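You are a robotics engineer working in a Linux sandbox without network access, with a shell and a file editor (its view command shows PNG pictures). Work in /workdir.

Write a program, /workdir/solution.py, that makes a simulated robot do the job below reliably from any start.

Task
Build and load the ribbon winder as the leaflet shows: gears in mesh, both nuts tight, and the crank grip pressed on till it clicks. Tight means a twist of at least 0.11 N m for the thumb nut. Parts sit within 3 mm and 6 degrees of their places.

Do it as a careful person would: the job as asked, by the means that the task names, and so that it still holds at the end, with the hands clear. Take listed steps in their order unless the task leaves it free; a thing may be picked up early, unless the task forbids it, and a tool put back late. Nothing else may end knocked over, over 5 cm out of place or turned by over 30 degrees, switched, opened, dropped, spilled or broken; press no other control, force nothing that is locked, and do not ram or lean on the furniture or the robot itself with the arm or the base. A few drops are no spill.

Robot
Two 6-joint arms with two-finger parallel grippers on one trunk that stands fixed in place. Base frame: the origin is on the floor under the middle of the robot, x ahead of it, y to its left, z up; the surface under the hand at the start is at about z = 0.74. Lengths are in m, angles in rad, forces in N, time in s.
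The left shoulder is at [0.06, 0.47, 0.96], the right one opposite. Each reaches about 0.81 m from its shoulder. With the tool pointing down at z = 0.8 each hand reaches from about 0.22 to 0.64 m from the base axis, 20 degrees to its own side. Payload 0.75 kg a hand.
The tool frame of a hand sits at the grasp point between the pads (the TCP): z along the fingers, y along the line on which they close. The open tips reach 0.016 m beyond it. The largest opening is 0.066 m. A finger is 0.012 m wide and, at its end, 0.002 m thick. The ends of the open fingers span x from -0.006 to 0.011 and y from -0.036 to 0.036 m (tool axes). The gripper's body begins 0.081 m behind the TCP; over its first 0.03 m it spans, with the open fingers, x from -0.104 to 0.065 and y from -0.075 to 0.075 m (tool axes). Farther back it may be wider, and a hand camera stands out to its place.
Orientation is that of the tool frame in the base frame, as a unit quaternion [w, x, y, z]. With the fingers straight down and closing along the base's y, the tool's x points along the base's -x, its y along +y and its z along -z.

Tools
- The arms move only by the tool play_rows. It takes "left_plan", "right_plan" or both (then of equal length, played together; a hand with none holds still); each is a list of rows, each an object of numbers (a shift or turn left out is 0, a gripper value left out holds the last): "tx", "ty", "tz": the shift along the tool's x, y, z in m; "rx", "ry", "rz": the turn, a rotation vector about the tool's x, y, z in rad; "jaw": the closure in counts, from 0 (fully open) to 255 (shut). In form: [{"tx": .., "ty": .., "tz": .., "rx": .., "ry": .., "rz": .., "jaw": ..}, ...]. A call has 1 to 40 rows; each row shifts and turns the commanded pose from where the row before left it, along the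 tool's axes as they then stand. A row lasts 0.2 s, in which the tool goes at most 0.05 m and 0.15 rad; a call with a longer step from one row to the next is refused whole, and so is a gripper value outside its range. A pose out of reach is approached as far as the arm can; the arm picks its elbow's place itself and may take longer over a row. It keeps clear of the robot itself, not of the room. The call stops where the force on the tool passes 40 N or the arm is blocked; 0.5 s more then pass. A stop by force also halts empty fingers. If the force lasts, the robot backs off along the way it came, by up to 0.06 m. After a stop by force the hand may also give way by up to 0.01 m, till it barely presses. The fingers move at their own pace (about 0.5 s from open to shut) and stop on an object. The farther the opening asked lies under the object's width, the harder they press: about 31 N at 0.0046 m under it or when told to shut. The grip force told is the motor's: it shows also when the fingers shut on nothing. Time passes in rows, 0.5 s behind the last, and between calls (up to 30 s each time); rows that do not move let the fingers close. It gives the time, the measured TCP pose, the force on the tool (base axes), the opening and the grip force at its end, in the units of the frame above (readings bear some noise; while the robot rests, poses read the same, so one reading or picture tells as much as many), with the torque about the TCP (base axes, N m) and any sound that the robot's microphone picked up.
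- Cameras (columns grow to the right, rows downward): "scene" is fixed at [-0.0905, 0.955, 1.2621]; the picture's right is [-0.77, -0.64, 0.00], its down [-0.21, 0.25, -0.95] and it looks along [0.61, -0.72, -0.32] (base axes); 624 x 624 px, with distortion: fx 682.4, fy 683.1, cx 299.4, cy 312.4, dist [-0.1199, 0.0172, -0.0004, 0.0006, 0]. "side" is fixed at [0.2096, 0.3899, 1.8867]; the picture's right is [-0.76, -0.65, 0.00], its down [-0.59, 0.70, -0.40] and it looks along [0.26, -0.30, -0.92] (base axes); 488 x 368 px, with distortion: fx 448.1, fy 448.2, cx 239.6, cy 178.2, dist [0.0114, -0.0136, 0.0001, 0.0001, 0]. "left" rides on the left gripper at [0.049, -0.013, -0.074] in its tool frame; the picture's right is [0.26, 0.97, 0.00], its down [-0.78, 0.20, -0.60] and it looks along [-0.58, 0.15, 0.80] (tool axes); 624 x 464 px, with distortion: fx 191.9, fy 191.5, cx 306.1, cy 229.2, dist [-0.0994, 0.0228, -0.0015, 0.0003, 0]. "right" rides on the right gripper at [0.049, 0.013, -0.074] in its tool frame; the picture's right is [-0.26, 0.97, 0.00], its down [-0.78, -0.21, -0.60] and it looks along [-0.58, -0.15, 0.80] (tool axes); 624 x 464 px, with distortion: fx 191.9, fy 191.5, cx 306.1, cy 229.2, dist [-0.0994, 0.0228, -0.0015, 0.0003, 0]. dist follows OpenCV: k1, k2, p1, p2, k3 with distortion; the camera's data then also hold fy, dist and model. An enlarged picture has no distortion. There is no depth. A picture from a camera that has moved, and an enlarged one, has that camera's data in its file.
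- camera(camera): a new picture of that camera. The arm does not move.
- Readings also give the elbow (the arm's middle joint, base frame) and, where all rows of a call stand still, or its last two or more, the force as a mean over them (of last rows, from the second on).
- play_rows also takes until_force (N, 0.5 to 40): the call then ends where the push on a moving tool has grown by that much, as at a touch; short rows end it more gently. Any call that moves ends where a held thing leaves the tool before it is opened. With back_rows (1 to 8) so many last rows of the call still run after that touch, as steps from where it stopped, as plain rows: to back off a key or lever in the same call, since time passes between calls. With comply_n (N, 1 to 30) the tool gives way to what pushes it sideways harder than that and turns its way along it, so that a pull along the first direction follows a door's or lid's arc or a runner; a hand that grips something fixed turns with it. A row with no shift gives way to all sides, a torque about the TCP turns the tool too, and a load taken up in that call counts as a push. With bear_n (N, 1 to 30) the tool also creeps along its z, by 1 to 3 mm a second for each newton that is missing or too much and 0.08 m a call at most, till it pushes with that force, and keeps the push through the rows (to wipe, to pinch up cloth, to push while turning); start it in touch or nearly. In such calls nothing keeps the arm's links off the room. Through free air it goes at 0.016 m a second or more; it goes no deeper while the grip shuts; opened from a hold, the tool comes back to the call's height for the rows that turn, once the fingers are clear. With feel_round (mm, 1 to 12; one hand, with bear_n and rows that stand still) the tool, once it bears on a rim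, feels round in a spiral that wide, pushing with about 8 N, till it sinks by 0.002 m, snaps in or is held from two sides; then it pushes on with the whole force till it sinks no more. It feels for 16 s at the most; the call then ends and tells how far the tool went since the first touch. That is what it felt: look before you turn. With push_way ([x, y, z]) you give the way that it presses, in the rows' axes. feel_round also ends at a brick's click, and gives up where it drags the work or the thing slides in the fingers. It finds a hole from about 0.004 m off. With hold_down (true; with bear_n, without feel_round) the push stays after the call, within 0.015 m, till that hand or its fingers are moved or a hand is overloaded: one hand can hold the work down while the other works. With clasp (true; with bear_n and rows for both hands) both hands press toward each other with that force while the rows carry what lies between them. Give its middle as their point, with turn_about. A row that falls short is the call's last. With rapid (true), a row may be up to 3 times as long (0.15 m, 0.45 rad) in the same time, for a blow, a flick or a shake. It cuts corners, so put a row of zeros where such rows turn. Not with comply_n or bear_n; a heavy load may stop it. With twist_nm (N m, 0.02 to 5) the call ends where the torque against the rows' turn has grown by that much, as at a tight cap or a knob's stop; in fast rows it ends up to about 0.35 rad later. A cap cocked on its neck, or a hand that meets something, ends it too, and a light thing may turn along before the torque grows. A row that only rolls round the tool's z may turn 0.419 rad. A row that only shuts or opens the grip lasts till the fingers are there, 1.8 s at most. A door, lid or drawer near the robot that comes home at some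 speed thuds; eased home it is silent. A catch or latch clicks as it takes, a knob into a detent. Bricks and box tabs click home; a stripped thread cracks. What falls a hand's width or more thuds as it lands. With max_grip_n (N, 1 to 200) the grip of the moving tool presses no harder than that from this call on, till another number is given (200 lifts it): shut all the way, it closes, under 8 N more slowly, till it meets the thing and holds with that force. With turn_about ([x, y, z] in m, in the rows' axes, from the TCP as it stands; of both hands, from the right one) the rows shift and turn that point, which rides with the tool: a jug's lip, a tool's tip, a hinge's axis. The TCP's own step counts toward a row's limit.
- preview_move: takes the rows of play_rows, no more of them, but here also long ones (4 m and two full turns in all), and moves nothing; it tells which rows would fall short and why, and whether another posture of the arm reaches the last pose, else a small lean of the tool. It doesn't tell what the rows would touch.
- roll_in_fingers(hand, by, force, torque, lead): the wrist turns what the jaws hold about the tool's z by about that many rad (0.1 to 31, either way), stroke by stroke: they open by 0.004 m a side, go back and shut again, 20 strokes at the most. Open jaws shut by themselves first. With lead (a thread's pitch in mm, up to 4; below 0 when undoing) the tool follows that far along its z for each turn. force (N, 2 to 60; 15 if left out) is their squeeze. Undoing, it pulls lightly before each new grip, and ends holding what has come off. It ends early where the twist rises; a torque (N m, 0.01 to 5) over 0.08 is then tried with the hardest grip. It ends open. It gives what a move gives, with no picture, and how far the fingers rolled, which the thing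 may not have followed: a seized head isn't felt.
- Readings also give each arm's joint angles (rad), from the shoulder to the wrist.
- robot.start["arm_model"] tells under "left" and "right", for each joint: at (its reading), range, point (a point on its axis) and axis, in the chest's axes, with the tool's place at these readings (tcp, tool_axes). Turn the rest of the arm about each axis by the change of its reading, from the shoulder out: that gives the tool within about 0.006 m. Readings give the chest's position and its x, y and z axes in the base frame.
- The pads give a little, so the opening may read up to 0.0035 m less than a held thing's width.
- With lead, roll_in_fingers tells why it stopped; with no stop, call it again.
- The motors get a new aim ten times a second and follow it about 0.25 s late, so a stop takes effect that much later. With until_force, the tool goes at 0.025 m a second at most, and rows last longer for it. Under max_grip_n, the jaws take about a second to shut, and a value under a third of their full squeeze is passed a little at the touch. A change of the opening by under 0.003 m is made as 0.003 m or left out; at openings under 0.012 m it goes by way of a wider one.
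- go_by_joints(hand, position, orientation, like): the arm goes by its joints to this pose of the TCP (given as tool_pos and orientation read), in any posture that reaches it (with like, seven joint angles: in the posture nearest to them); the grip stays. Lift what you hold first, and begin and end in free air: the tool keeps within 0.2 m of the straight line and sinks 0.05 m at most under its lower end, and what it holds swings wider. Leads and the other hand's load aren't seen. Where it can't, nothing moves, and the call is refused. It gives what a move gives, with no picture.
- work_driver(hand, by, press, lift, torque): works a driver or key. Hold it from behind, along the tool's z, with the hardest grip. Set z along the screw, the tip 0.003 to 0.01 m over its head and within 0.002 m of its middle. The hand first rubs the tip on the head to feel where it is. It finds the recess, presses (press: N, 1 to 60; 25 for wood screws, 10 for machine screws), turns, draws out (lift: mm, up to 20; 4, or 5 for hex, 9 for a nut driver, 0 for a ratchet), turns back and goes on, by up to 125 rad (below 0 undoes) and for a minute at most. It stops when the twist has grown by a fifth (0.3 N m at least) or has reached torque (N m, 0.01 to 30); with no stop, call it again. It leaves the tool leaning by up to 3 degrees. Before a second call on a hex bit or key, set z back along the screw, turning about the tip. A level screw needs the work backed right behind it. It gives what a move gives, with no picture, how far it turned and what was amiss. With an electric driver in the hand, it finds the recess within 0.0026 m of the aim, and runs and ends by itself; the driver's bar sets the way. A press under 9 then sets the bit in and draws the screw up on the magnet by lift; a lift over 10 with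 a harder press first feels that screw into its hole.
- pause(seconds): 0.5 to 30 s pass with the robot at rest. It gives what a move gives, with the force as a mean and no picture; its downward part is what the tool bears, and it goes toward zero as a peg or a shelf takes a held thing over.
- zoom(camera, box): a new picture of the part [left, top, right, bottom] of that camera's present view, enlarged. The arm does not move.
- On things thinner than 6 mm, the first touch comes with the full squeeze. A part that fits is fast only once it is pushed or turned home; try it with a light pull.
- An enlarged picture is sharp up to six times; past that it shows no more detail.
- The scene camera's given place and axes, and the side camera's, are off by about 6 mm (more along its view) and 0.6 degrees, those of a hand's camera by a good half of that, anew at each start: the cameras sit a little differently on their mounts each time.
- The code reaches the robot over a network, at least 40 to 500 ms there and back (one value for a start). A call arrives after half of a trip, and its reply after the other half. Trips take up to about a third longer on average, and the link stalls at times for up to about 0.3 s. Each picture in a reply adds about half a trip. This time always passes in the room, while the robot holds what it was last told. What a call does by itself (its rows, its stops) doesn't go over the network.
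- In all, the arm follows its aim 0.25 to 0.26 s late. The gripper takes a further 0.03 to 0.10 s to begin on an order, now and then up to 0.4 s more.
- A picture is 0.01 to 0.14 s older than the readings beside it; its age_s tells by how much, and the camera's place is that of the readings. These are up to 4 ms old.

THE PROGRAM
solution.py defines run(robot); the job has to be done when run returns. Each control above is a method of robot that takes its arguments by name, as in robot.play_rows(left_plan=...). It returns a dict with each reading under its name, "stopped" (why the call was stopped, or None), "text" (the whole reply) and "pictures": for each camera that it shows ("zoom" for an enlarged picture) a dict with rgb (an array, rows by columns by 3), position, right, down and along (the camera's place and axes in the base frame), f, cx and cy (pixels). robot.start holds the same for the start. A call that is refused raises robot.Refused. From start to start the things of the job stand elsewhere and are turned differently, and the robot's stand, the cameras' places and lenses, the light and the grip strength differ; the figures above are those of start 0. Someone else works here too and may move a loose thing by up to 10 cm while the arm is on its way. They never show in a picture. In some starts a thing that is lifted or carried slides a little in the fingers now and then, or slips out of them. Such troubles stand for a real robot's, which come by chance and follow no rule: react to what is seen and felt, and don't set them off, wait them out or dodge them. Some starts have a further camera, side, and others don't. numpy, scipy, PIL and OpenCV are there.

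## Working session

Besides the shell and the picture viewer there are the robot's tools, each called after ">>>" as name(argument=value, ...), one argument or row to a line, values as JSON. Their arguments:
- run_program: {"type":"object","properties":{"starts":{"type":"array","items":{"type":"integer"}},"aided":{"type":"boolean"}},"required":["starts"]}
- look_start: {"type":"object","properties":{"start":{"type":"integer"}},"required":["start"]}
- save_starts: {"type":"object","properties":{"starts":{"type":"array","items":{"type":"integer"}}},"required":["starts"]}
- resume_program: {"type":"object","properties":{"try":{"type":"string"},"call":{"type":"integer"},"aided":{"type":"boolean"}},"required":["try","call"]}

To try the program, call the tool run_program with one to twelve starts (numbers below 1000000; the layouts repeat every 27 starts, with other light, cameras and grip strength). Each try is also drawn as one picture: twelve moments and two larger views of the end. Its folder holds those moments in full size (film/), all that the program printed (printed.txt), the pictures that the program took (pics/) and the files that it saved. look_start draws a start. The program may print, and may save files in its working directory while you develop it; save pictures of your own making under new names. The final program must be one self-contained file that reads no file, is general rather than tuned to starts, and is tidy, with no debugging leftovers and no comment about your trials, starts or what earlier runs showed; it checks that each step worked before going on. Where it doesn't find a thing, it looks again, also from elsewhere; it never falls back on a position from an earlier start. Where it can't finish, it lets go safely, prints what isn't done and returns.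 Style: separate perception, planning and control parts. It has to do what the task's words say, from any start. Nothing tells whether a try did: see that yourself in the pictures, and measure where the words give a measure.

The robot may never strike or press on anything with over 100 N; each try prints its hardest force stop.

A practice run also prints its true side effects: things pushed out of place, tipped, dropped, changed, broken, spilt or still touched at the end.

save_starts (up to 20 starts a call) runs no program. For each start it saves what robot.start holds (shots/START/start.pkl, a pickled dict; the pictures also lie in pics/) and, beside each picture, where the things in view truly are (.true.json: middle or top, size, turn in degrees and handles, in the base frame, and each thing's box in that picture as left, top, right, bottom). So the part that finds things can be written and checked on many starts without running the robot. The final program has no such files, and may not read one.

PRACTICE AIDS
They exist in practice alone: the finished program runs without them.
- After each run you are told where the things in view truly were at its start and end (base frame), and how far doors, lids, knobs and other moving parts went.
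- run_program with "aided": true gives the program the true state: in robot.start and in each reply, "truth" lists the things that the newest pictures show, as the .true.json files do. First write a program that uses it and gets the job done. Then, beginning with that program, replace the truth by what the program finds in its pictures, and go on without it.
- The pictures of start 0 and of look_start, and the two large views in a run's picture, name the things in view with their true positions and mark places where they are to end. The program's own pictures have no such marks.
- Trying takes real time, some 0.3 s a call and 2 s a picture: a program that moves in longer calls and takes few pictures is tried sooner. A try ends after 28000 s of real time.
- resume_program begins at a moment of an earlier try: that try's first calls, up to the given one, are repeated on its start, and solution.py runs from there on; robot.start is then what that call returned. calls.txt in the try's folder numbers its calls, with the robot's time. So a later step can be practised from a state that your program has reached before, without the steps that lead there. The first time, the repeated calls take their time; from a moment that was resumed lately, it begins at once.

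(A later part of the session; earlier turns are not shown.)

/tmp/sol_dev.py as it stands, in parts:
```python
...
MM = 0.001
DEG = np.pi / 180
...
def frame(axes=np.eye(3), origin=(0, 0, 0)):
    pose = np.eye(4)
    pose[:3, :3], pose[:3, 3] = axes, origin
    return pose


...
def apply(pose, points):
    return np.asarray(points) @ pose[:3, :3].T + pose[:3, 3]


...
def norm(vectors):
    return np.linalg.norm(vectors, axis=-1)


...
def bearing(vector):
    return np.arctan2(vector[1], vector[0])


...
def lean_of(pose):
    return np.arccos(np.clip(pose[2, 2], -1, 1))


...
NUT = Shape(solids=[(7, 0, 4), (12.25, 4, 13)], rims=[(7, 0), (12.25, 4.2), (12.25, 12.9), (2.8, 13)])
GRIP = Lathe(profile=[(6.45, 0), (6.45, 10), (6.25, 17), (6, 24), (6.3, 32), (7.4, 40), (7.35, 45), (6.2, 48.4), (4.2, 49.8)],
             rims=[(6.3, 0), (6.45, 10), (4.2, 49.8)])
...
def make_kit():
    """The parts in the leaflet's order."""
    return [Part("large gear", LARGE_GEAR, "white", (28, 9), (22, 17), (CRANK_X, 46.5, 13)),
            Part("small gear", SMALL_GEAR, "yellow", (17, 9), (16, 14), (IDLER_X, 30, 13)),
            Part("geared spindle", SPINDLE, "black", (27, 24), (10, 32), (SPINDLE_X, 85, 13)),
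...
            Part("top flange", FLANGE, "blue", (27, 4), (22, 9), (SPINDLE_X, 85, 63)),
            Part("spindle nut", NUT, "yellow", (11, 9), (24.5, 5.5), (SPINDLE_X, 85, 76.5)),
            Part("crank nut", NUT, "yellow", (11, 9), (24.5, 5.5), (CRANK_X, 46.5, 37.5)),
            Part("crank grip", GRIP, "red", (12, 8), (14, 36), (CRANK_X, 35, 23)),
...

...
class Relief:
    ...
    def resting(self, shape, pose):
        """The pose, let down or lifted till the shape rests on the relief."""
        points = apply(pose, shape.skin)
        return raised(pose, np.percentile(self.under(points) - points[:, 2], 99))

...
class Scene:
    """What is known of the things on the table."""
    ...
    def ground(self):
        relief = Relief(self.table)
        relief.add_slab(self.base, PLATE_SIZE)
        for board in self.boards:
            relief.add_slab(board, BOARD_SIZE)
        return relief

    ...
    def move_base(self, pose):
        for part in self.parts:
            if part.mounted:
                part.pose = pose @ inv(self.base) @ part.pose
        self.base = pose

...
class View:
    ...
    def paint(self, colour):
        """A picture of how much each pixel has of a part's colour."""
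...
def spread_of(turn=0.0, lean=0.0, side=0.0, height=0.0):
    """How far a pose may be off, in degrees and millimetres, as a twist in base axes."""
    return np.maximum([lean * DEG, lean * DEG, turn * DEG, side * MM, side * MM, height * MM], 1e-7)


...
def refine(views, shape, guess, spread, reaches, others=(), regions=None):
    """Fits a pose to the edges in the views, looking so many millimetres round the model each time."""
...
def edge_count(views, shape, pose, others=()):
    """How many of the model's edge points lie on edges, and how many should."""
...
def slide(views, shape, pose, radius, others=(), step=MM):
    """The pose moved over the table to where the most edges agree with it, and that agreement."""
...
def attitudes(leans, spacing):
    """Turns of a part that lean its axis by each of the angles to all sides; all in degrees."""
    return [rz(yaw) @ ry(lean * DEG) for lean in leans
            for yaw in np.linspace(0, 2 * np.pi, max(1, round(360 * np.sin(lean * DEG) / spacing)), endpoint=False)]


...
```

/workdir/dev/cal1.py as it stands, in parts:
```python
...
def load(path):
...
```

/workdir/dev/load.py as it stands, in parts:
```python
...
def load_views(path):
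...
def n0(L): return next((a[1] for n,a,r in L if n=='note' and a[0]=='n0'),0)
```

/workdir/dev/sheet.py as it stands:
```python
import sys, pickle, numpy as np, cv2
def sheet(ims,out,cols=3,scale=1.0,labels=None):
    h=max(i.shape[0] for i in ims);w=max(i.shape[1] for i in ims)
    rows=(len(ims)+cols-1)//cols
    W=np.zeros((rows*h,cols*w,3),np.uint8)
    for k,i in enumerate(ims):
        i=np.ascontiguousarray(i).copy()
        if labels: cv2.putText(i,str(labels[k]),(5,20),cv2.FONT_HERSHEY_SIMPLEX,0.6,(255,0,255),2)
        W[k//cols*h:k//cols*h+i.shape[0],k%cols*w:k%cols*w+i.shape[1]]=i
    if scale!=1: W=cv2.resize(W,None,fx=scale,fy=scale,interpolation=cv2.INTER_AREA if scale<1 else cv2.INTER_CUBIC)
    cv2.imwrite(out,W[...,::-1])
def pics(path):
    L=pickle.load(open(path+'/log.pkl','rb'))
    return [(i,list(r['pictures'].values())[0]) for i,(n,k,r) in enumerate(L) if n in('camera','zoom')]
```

View /tmp/a.png

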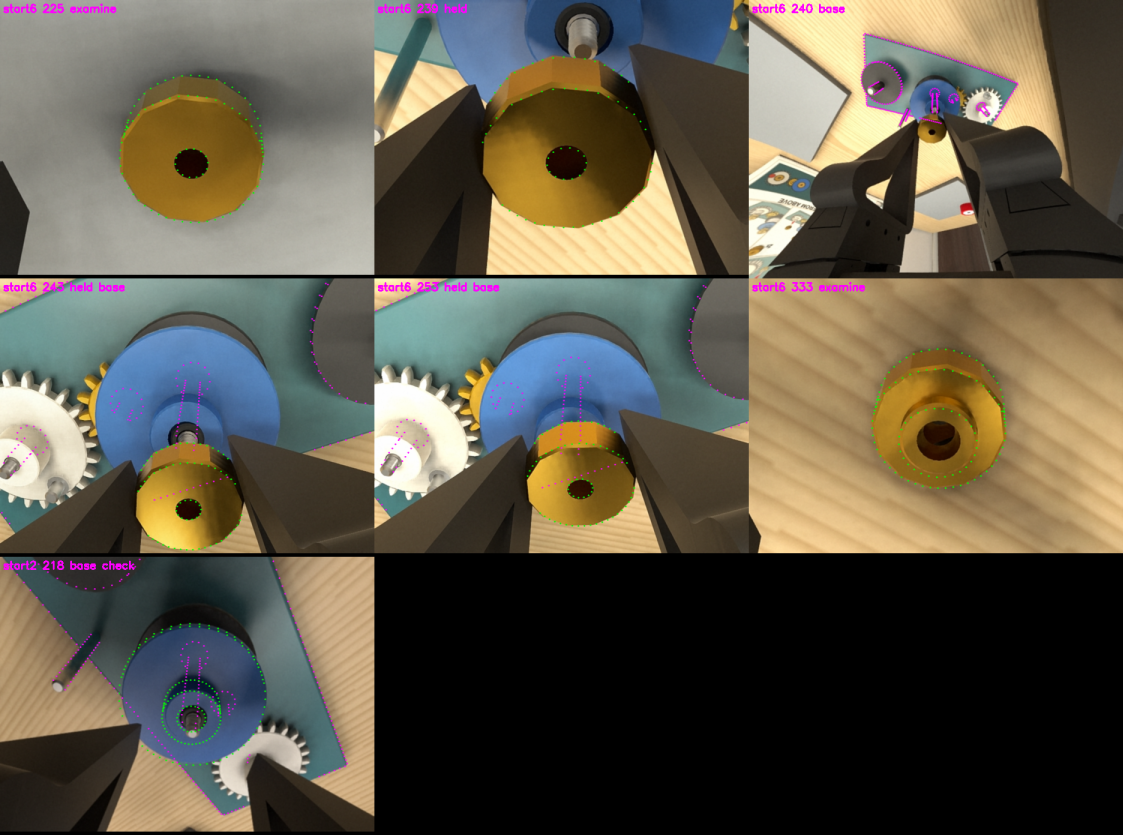

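```bash
cd /workdir; cat > dev/cases.py <<'E'
# every examine view of the aided runs, with scene and truth
from load import *
def scene_of(S):
    sc=Scene(S['boards'],S['base'])
    for p,(T,m) in zip(sc.parts,S['parts']): p.pose,p.mounted=T,m
    return sc
def cases(paths,names=None):
    for path in paths:
        M,V,poses,L=load_views(path);calls=np.cumsum([l[0] not in('note','start') for l in L])+n0(L)
        states=sorted((pickle.load(open(f,'rb')) for f in glob.glob(path+'/state_*.pkl')),key=lambda s:s['n'])
        for v in V:
            a=L[v.i+1][1] if v.i+1<len(L) and L[v.i+1][0]=='note' else None
            if not a or a[0]!='examine' or (names and not any(n in a[1] for n in names)): continue
            sc=scene_of([s for s in states if s['n']<=calls[v.i]][-1]);p=next(q for q in sc.parts if q.name==a[1])
            b=[x[1] for x in L[:v.i] if x[0]=='note' and x[1][0]=='base']
            if b: sc.move_base(b[-1][2])
            c=apply(a[3],p.middle);T=[t for t in v.reply.get('truth',[]) if t['name']==('thumb nut' if p.shape is NUT else p.name)]
            t=min(T,key=lambda t:norm(t['centre']-c)) if T else None
            yield path[5:],calls[v.i],v,sc,p,a,t
E
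cat > dev/t.py <<'E'
from cases import *
C=list(cases(['runs/035_start2','runs/035_start4','runs/035_start7'],['grip','crank nut']))
seen=set()
for path,n,v,sc,p,a,t in C:
    if (path,p.name) in seen: continue
    seen.add((path,p.name));print(path,n,p.name,t,'eye',v.eye,'prior',p.centre)
    c=np.array(t['centre'])+(apply(a[3],p.middle)-t['centre'])*[.5,.5,0]
    R=[]
    reg=[v.paint(p.colour)] if p.shape is GRIP else None
    for turn in attitudes([t['tilt'],180-t['tilt']],25):
        g=slide([v],p.shape,frame(turn,c-turn@p.middle),.008,step=.002)[0]
        for sp,re in((spread_of(15,15,4,3),np.geomspace(6,.5,9)),(spread_of(5,5,3,3),np.geomspace(2,.45,6))): g=refine([v],p.shape,g,sp,re,regions=reg)
        f,s=edge_count([v],p.shape,g);R.append((f/(s+10),g))
    R.sort(key=lambda r:-r[0])
    for s,g in R[:3]: print('  ',round(s,2),apply(g,p.middle)/MM,'az %.0f lean %.0f'%(bearing(g[:3,2])/DEG,lean_of(g)/DEG),'rest dz %.1f'%((sc.ground().resting(p.shape,g)-g)[2,3]/MM))
E
python dev/t.py
```

```text
035_start2 342 crank nut {'name': 'thumb nut', 'centre': [0.537, -0.41, 0.747], 'size': [0.025, 0.025, 0.013], 'yaw': 39.0, 'tilt': 0, 'foot_top_z': [0.74, 0.753]} eye [ 0.49 -0.41  0.86] prior [ 0.53 -0.42  0.74]
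   0.65 [ 533.57 -415.9   742.24] az 63 lean 2 rest dz 2.4
   0.54 [ 533.74 -415.7   746.05] az -110 lean 177 rest dz -1.1
035_start2 432 crank grip {'name': 'crank grip', 'centre': [0.689, -0.101, 0.754], 'size': [0.015, 0.015, 0.05], 'yaw': 96.0, 'tilt': 109, 'foot_top_z': [0.739, 0.77]} eye [ 0.6  -0.15  0.83] prior [ 0.69 -0.12  0.76]
   0.27 [693.38 -98.35 760.52] az 118 lean 94 rest dz -14.6
   0.27 [ 684.77 -109.69  754.39] az -97 lean 70 rest dz -2.0
   0.27 [ 688.66 -110.95  753.74] az 143 lean 73 rest dz 8.2
035_start4 304 crank nut {'name': 'thumb nut', 'centre': [0.554, -0.12, 0.76], 'size': [0.025, 0.025, 0.013], 'yaw': -55.0, 'tilt': 0, 'foot_top_z': [0.754, 0.767]} eye [ 0.5  -0.13  0.87] prior [ 0.55 -0.12  0.76]
   0.71 [ 555.11 -116.06  756.32] az -174 lean 1 rest dz 2.1
   0.57 [ 555.11 -116.04  760.11] az 9 lean 178 rest dz -1.5
035_start4 412 crank grip {'name': 'crank grip', 'centre': [0.637, -0.075, 0.747], 'size': [0.015, 0.015, 0.05], 'yaw': 152.0, 'tilt': 89, 'foot_top_z': [0.738, 0.756]} eye [ 0.54 -0.12  0.87] prior [ 0.64 -0.07  0.74]
   0.42 [633.67 -71.6  747.  ] az 51 lean 91 rest dz -2.4
   0.4 [630.73 -74.51 749.02] az 57 lean 83 rest dz -2.7
   0.31 [633.03 -72.04 747.41] az -128 lean 90 rest dz -3.0
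035_start7 313 crank nut {'name': 'thumb nut', 'centre': [0.69, -0.189, 0.752], 'size': [0.025, 0.025, 0.013], 'yaw': 59.0, 'tilt': 56, 'foot_top_z': [0.734, 0.77]} eye [ 0.6  -0.21  0.85] prior [ 0.68 -0.2   0.76]
   0.66 [ 686.57 -194.6   752.27] az -4 lean 53 rest dz 1.8
   0.53 [ 690.07 -194.8   754.55] az 176 lean 127 rest dz -0.6
   0.27 [ 691.1  -193.93  752.25] az -154 lean 126 rest dz 1.8
```

```bash
cd /workdir; wc -l src/*.py dev/*.py; cat src/00_head.py src/10_arm.py src/20_shapes.py
```

```text
   113 src/00_head.py
   134 src/10_arm.py
   190 src/20_shapes.py
   101 src/25_scene.py
   154 src/30_view.py
   133 src/35_calib.py
   245 src/40_fit.py
   289 src/50_plan.py
   213 src/60_control.py
   526 src/70_job.py
    36 dev/basefit.py
    59 dev/cal1.py
    42 dev/cal2.py
    19 dev/cases.py
    11 dev/cmds.py
    40 dev/dims.py
    17 dev/e10.py
     5 dev/e11.py
     7 dev/e12.py
    15 dev/e13.py
    11 dev/e14.py
    17 dev/e15.py
     7 dev/e16.py
     6 dev/e17.py
    12 dev/e18.py
    10 dev/e19.py
    24 dev/e2.py
    29 dev/e20.py
    13 dev/e21.py
    15 dev/e22.py
    11 dev/e23.py
    25 dev/e3.py
    25 dev/e4.py
    16 dev/e5.py
    45 dev/e6.py
    13 dev/e7.py
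    10 dev/e8.py
    17 dev/e9.py
    61 dev/fing.py
    65 dev/fing2.py
    10 dev/full.py
    49 dev/geo.py
    23 dev/geo2.py
    92 dev/kin.py
    53 dev/load.py
    47 dev/logger.py
     7 dev/multi.py
    14 dev/sheet.py
    17 dev/show.py
    20 dev/sum.py
    15 dev/t.py
    16 dev/t2.py
    16 dev/t3.py
     8 dev/trace.py
    27 dev/vis.py
  3195 total
"""Builds and loads the ribbon winder.

The file has five parts: geometry and models, perception, planning, control and the job itself.
Lengths are in metres unless a table says millimetres; poses are 4 x 4 matrices in the base frame.
"""
import functools
import itertools
from dataclasses import dataclass

import cv2
import numpy as np
from scipy import interpolate, ndimage
from scipy.spatial.transform import Rotation

MM = 0.001
DEG = np.pi / 180
UP = np.array([0.0, 0.0, 1.0])
BALL = np.vstack([np.eye(3), -np.eye(3), np.array(list(itertools.product((-1, 1), repeat=3))) / np.sqrt(3)])
SIDES = {"right": -1, "left": 1}


class Trouble(Exception):
    """A step that did not work out."""


# ======================================================================================
# Geometry
# ======================================================================================

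def rot(vector):
    return cv2.Rodrigues(np.asarray(vector, float))[0]


def rotvec(matrix):
    return Rotation.from_matrix(matrix).as_rotvec()


def ry(angle):
    c, s = np.cos(angle), np.sin(angle)
    return np.array([[c, 0, s], [0, 1, 0], [-s, 0, c]])


def rz(angle):
    c, s = np.cos(angle), np.sin(angle)
    return np.array([[c, -s, 0], [s, c, 0], [0, 0, 1]])


def frame(axes=np.eye(3), origin=(0, 0, 0)):
    pose = np.eye(4)
    pose[:3, :3], pose[:3, 3] = axes, origin
    return pose


def shift(x, y, z):
    return frame(origin=(x, y, z))


def inv(pose):
    return frame(pose[:3, :3].T, -pose[:3, :3].T @ pose[:3, 3])


def apply(pose, points):
    return np.asarray(points) @ pose[:3, :3].T + pose[:3, 3]


def twisted(pose, twist):
    """The pose turned about its own origin by twist[:3] and moved by twist[3:], in base axes."""
    return frame(rot(twist[:3]) @ pose[:3, :3], pose[:3, 3] + twist[3:])


def twist_between(start, end):
    return np.r_[rotvec(end[:3, :3] @ start[:3, :3].T), end[:3, 3] - start[:3, 3]]


def raised(pose, height):
    return shift(0, 0, height) @ pose


def norm(vectors):
    return np.linalg.norm(vectors, axis=-1)


def unit(vectors):
    return vectors / (norm(vectors)[..., None] + 1e-12)


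def wrap(angle):
    return (angle + np.pi) % (2 * np.pi) - np.pi


def ramp(values, low, high):
    return np.clip((values - low) / (high - low), 0, 1).astype(np.float32)


def bearing(vector):
    return np.arctan2(vector[1], vector[0])


def yaw_of(pose):
    return bearing(pose[:3, 0])


def lean_of(pose):
    return np.arccos(np.clip(pose[2, 2], -1, 1))


def turn_onto(start, end):
    """The least rotation that takes one unit vector to another."""
    axis = np.cross(start, end)
    if norm(axis) < 1e-9:
        axis = 1e-9 * np.cross(start, [0.6, 0.8, 0])
    return rot(axis / norm(axis) * np.arctan2(norm(axis), start @ end))


# ======================================================================================
# Model of an arm and its gripper
# ======================================================================================

UPPER_ARM = np.array([0.06, 0.0, 0.3])
FOREARM = 0.3
HAND = 0.1997
JOINT_AXES = (2, 1, 1, 2, 1, 2)
JOINT_RANGE = np.array([[-2.9, 2.9], [-1.7, 1.22], [0.3, 3.0], [-2.9, 2.9], [-1.75, 2.1], [-2.9, 2.9]])
FULL_GAP = 0.066
FULL_SQUEEZE = 200
TIP = 0.016
PINCH = np.array([0.0036, 0.0, TIP])


class ArmModel:
    """Kinematics of one arm, with the joint offsets and the camera mount found by calibration."""

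    def __init__(self, side, start):
        self.side = side
        self.signs = np.array([-1, 1, 1, -1, 1, -1]) if side == "left" else np.ones(6)
        self.shoulder = np.add(start["chest position"], start["arm_model"][side]["point"][1])
        picture = start["pictures"][side]
        axes = Rotation.from_matrix(np.transpose([picture[key] for key in ("right", "down", "along")]))
        self.given_mount = inv(self.read_pose(start)) @ frame(axes.as_matrix(), picture["position"])
        self.errors = np.zeros(12)
        self.tint = np.zeros(2)

    @property
    def offsets(self):
        return self.errors[:6]

    @property
    def mount(self):
        return twisted(self.given_mount, self.errors[6:])

    def links(self, q):
        steps = (frame(rz(q[0]), self.shoulder), frame(ry(q[1])), frame(ry(q[2]), UPPER_ARM),
                 frame(rz(q[3]), FOREARM * UP), frame(ry(q[4])), frame(rz(q[5]), HAND * UP))
        return list(itertools.accumulate(steps, np.matmul))

    def forward(self, q):
        return self.links(q)[-1]

    def screws(self, q, point):
        """The twist about the point that each joint gives, as the columns of a matrix."""
        return np.array([np.r_[link[:3, axis], np.cross(link[:3, axis], point - link[:3, 3])]
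                         for link, axis in zip(self.links(q), JOINT_AXES)]).T

    def inverse(self, pose):
        """The joint angles, elbow up, that give the pose; None if it is out of reach."""
        wrist = pose[:3, 3] - HAND * pose[:3, 2] - self.shoulder
        upper, crook = norm(UPPER_ARM), np.arctan2(UPPER_ARM[0], UPPER_ARM[2])
        cosine = (wrist @ wrist - upper ** 2 - FOREARM ** 2) / (2 * upper * FOREARM)
        if abs(cosine) > 1:
            return None
        bend = np.arccos(cosine)
        waist = bearing(wrist)
        shoulder = (np.arctan2(norm(wrist[:2]), wrist[2]) - crook
                    - np.arctan2(FOREARM * np.sin(bend), upper + FOREARM * cosine))
        rest = (rz(waist) @ ry(shoulder + bend + crook)).T @ pose[:3, :3]
        return np.array([waist, shoulder, bend + crook, bearing(rest[:, 2]), lean_of(rest),
                         np.arctan2(rest[2, 1], -rest[2, 0])])

    def read_pose(self, reply):
        w, x, y, z = reply[self.side + "_orientation"]
        return frame(Rotation.from_quat([x, y, z, w]).as_matrix(), reply[self.side + "_tool_pos"])

    def read_joints(self, reply):
        return np.array(reply[self.side + "_joint angles"])[[0, 1, 3, 4, 5, 6]] * self.signs

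    def true_pose(self, reply):
        """Where the tool really is when the motors read as in the reply."""
        q = self.read_joints(reply)
        return self.forward(q + self.offsets) @ inv(self.forward(q)) @ self.read_pose(reply)


def finger_ridges(back, gap, sign):
    """The four corners of a finger's section, so far behind its tip, in the tool frame."""
    low, high = -1.28 * MM - 0.358 * back, 8.58 * MM + 0.199 * back
    inner, outer = gap / 2 - 0.07 * MM + 0.1 * back, gap / 2 + 1.82 * MM + 0.443 * back
    return np.array([[x, sign * y, TIP - back] for x, y in
                     ((low, inner), (high, inner), (high, outer), (low, outer))])


class Hull:
    """A convex body between two four-cornered sections."""

    def __init__(self, front, back):
        self.corners = np.vstack([front, back])
        faces = [front, back] + [np.array([front[i - 1], front[i], back[i]]) for i in range(4)]
        normals = unit(np.array([np.cross(face[1] - face[0], face[2] - face[0]) for face in faces]))
        anchors = np.array([face[0] for face in faces])
        self.normals = normals * np.sign(np.sum(normals * (anchors - self.corners.mean(0)), 1))[:, None]
        self.levels = np.sum(self.normals * anchors, 1)

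    @classmethod
    def box(cls, xs, ys, zs):
        ring = ((xs[0], ys[0]), (xs[1], ys[0]), (xs[1], ys[1]), (xs[0], ys[1]))
        return cls(*(np.array([[x, y, z] for x, y in ring]) for z in zs))

    def skin(self, step):
        """Points all over the body's faces."""
        def spread(start, end):
            return np.linspace(start, end, int(np.max(norm(end - start)) / step) + 2).reshape(-1, 3)
        front, back = self.corners[:4], self.corners[4:]
        faces = [(front[i - 1], front[i], back[i - 1], back[i]) for i in range(4)] + [(*front[:2], *front[:1:-1])]
        return np.vstack([spread(*np.split(spread(np.array([a, c]), np.array([b, d])).reshape(-1, 2, 3), 2, 1))
                          for a, b, c, d in faces])

    def entry(self, eye, rays, margin):
        """How far each ray goes till it meets the body; infinite if it misses."""
        rate = rays @ self.normals.T
        with np.errstate(divide="ignore", invalid="ignore"):
            reach = (self.levels + margin - self.normals @ eye) / rate
        near, far = np.where(rate < 0, reach, 0).max(-1), np.where(rate >= 0, reach, np.inf).min(-1)
        return np.where(near < far, near, np.inf)


def finger_hulls(gap):
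    hulls = []
    for sign in (1, -1):
        hulls.append(Hull(finger_ridges(0, gap, sign), finger_ridges(0.06, gap, sign)))
        knuckle = [finger_ridges(back, gap, sign) for back in (0.045, 0.097)]
        knuckle[0][1:3, 0] += 0.002
        knuckle[1][1:3, 0] += 0.006
        hulls.append(Hull(*knuckle))
    return hulls


BODY_HULLS = [Hull.box((-0.107, 0.068), (-0.078, 0.078), (-0.14, -0.078)),
              Hull.box((0.03, 0.068), (-0.032, 0.032), (-0.09, -0.068))]


# ======================================================================================
# Models of the things
# ======================================================================================

class Shape:
    """A thing made of upright cylinders, with the edges that it shows. Given in millimetres.

    solids: (radius, bottom, top, x, y); rims: (radius, height, x, y); paths: polylines.
    """

    def __init__(self, solids=(), rims=(), paths=(), step=1.5):
        self.solids = np.array([(*solid, 0, 0)[:5] for solid in solids], float).reshape(-1, 5) * MM
        self.step = step * MM
        points, tangents = [], []
        for radius, height, x, y in ((*rim, 0, 0)[:4] for rim in rims):
            ring = circle(int(np.clip(2 * np.pi * radius / step, 14, 56)))
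            points.append((ring * radius + [x, y, height]) * MM)
            tangents.append(np.cross(UP, ring))
        for path in paths:
            for start, end in itertools.pairwise(np.array(path, float) * MM):
                line, along = self.segment(start, end)
                points.append(line)
                tangents.append(along)
        self.points, self.tangents = np.vstack(points), np.vstack(tangents)

    def skin(self):
        """Points all over the solids' surface."""
        rings = []
        for radius, bottom, top, x, y in self.solids:
            section = [(radius, z) for z in np.arange(bottom, top, 2 * MM)]
            section += [(r, z) for r in np.arange(radius, 0, -1.2 * MM) for z in (bottom, top)]
            rings += [circle(int(r / MM * 5) + 3) * r + [x, y, z] for r, z in section]
        return np.vstack(rings)

    def joined(self, shape, pose):
        """This shape with another, upright one standing in it."""
        whole = Shape.__new__(Shape)
        solids = shape.solids.copy()
        solids[:, 1:3] += pose[2, 3]
        solids[:, 3:] = solids[:, 3:] @ pose[:2, :2].T + pose[:2, 3]
        whole.step, whole.solids = self.step, np.vstack([self.solids, solids])
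        whole.points = np.vstack([self.points, apply(pose, shape.points)])
        whole.tangents = np.vstack([self.tangents, shape.tangents @ pose[:3, :3].T])
        return whole

    def segment(self, start, end):
        count = max(1, round(norm(end - start) / self.step))
        shares = (np.arange(count)[:, None] + 0.5) / count
        return start + (end - start) * shares, np.tile(unit(end - start), (count, 1))

    def outline(self, eye):
        """Pieces of the curved sides' outline as seen from the eye."""
        for radius, bottom, top, x, y in self.solids:
            toward = eye[:2] - (x, y)
            if top - bottom > 4 * MM and norm(toward) > 1.5 * radius:
                for angle in bearing(toward) + np.array([1, -1]) * np.arccos(radius / norm(toward)):
                    foot = np.array([x + radius * np.cos(angle), y + radius * np.sin(angle), 0])
                    yield self.segment(foot + (bottom + MM) * UP, foot + (top - MM) * UP)

    def edges(self, eye):
        """Points and tangents of the edges that show from the eye, all in the shape's own frame."""
        pieces = [(self.points, self.tangents), *self.outline(eye)]
        points, tangents = (np.vstack(column) for column in zip(*pieces))
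        shown = ~self.hides(points, eye, -0.15 * MM)
        return points[shown], tangents[shown]

    def hides(self, points, eye, margin):
        """Which of the points a solid, grown by the margin, hides from the eye."""
        radius, bottom, top = self.solids[:, :3].T
        way = (eye - points)[:, None]
        start = points[:, None, :2] - self.solids[:, 3:]
        a = np.sum(way[..., :2] ** 2, -1) + 1e-12
        b = np.sum(way[..., :2] * start, -1)
        root = np.sqrt(np.maximum(b * b - a * (np.sum(start ** 2, -1) - (radius + margin) ** 2), 0))
        levels = np.array([bottom - margin - points[:, 2:], top + margin - points[:, 2:]]) / (way[..., 2] + 1e-12)
        enter = np.maximum(np.maximum((-b - root) / a, levels.min(0)), 0)
        leave = np.minimum(np.minimum((-b + root) / a, levels.max(0)), 1)
        return (enter < leave).any(1)


class Lathe(Shape):
    """A smoothly turned thing, given by (radius, height) along its profile."""

    def __init__(self, profile, rims):
        super().__init__([(min(a[0], b[0]), a[1], b[1]) for a, b in itertools.pairwise(profile)], rims)
        lengths = np.r_[0, np.cumsum(norm(np.diff(profile, axis=0)))]
        self.profile = interpolate.PchipInterpolator(lengths, np.array(profile) * MM)
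        self.stations = np.arange(0.7, lengths[-1], 1.2)

    def outline(self, eye):
        (radius, height), (widening, rise) = self.profile(self.stations).T, self.profile(self.stations, 1).T
        cosine = (radius + widening / rise * (eye[2] - height)) / (norm(eye[:2]) + 1e-9)
        keep = abs(cosine) < 1
        for sign in (1, -1):
            angle = bearing(eye) + sign * np.arccos(np.clip(cosine, -1, 1))
            points = np.c_[radius * np.cos(angle), radius * np.sin(angle), height]
            normals = np.c_[rise * np.cos(angle), rise * np.sin(angle), -widening]
            yield points[keep], unit(np.cross(normals, eye - points))[keep]


def circle(count):
    angles = np.linspace(0, 2 * np.pi, count, endpoint=False)
    return np.c_[np.cos(angles), np.sin(angles), 0 * angles]


def rectangle(length, width, height):
    return [(x * length / 2, y * width / 2, height) for x, y in ((-1, -1), (1, -1), (1, 1), (-1, 1), (-1, -1))]


BOARD_SIZE = (259.3, 229.3, 14)
PLATE_SIZE = (223.9, 98.9, 9.6)
BOARD = Shape(paths=[rectangle(*BOARD_SIZE)], step=10)
PLATE = Shape(paths=[rectangle(*PLATE_SIZE)], step=8)


CRANK_X, IDLER_X, SPINDLE_X, SUPPLY_X = 72.4, 24.4, -6.1, -77.0
BASE = Shape(
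    solids=[(7, 9.6, 13, x) for x in (CRANK_X, IDLER_X, SPINDLE_X)]
    + [(3, 13, 37.5, CRANK_X), (2.5, 37.5, 46.5, CRANK_X), (3, 13, 30, IDLER_X), (3, 13, 76.5, SPINDLE_X),
       (2.5, 76.5, 85, SPINDLE_X), (9, 9.6, 35, SUPPLY_X), (26, 35, 38, SUPPLY_X), (4.5, 38, 69, SUPPLY_X),
       (2.5, 9.6, 69, -40.5, -38)],
    rims=[(7, 13, x) for x in (CRANK_X, IDLER_X, SPINDLE_X)] + [(26, 38, SUPPLY_X), (26, 35, SUPPLY_X)],
    paths=[rectangle(*PLATE_SIZE)], step=3.5)
PIN_X = 22.0
LARGE_GEAR = Shape(solids=[(32, 2, 6), (26.4, 0, 8), (11, 8, 23.9), (4.6, 8, 10, PIN_X), (3, 10, 22, PIN_X)],
                   rims=[(26.4, 8), (11, 8), (11, 23.9), (3.25, 24)])
HUB = Shape(solids=[(11, 8, 23.9)], rims=[(11, 23.9)])
PIN = Shape(solids=[(4.6, 8, 10), (3, 10, 22)], rims=[(4.6, 8), (4.6, 10), (3, 10), (3, 21), (2.2, 22)], step=1)
SMALL_GEAR = Shape(solids=[(19.6, 2, 6), (14.4, 0, 8), (8, 8, 17.9)], rims=[(14.4, 8), (8, 8), (8, 17.9), (3.25, 18)])
SPINDLE = Shape(solids=[(14.5, 2, 6), (7, 0, 22), (28.5, 22, 25), (4.95, 25, 63)],
                rims=[(28.5, 22), (28.5, 25), (4.95, 25), (4.95, 62.2), (3.25, 63)])
CORE = Shape(solids=[(20.3, 0, 25)], rims=[(20.3, 0), (20.3, 25), (6.1, 25)])
FLANGE = Shape(solids=[(28.6, 0, 3), (11, 3, 12)], rims=[(28.6, 0), (28.6, 3), (11, 3), (11, 12), (5.35, 12)])
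ROLL = Shape(solids=[(28.5, 0, 25)], rims=[(28.5, 0.3), (28.5, 25), (6, 25)])
NUT = Shape(solids=[(7, 0, 4), (12.25, 4, 13)], rims=[(7, 0), (12.25, 4.2), (12.25, 12.9), (2.8, 13)])
GRIP = Lathe(profile=[(6.45, 0), (6.45, 10), (6.25, 17), (6, 24), (6.3, 32), (7.4, 40), (7.35, 45), (6.2, 48.4), (4.2, 49.8)],
             rims=[(6.3, 0), (6.45, 10), (4.2, 49.8)])


def squashed_core(gap, across):
    """The card core as fingers with that gap, closing along a line of its own frame, press it to an oval."""
    narrow = min(1, (gap / MM + 1.5) / 40.6)
    ring = np.vstack([circle(40), circle(1)]) * (1 + 0.4 * (1 - narrow), narrow, 0) @ rz(np.pi / 2 - bearing(across))
    return Shape([(20.2 * narrow, 0, 25)], paths=[ring * r + z * UP for r, z in ((20.3, 0), (20.3, 25), (6.1, 25))], step=3)


@dataclass(eq=False)
class Part:
    """A loose part of the kit and its place on the base. Sizes in millimetres."""
    name: str
    shape: Shape
    colour: str
    blob: tuple        # radius of its patch of colour, and the patch's height over the ground
    pinch: tuple       # width and height at which the fingers take it
    post: tuple        # the x of its post on the base, the post's top and the part's seat
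    squeeze: float = FULL_SQUEEZE
    pose: np.ndarray = None
    mounted: bool = False

    @property
    def middle(self):
        return UP * self.shape.solids[:, 2].max() / 2

    @property
    def rise(self):
        """How far its post reaches above its seat."""
        return (self.post[1] - self.post[2]) * MM

    @property
    def centre(self):
        return apply(self.pose, self.middle)

    @property
    def radius(self):
        return norm(self.shape.skin - self.middle).max()


def make_kit():
    """The parts in the leaflet's order."""
    return [Part("large gear", LARGE_GEAR, "white", (28, 9), (22, 17), (CRANK_X, 46.5, 13)),
            Part("small gear", SMALL_GEAR, "yellow", (17, 9), (16, 14), (IDLER_X, 30, 13)),
            Part("geared spindle", SPINDLE, "black", (27, 24), (10, 32), (SPINDLE_X, 85, 13)),
            Part("empty core", CORE, "white", (19, 24), (40.6, 15), (SPINDLE_X, 85, 38), squeeze=2),
            Part("top flange", FLANGE, "blue", (27, 4), (22, 9), (SPINDLE_X, 85, 63)),
            Part("spindle nut", NUT, "yellow", (11, 9), (24.5, 5.5), (SPINDLE_X, 85, 76.5)),
            Part("crank nut", NUT, "yellow", (11, 9), (24.5, 5.5), (CRANK_X, 46.5, 37.5)),
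            Part("crank grip", GRIP, "red", (12, 8), (14, 36), (CRANK_X, 35, 23)),
            Part("supply roll", ROLL, "red", (28, 22), (57, 15), (SUPPLY_X, 69, 38), squeeze=6)]
```

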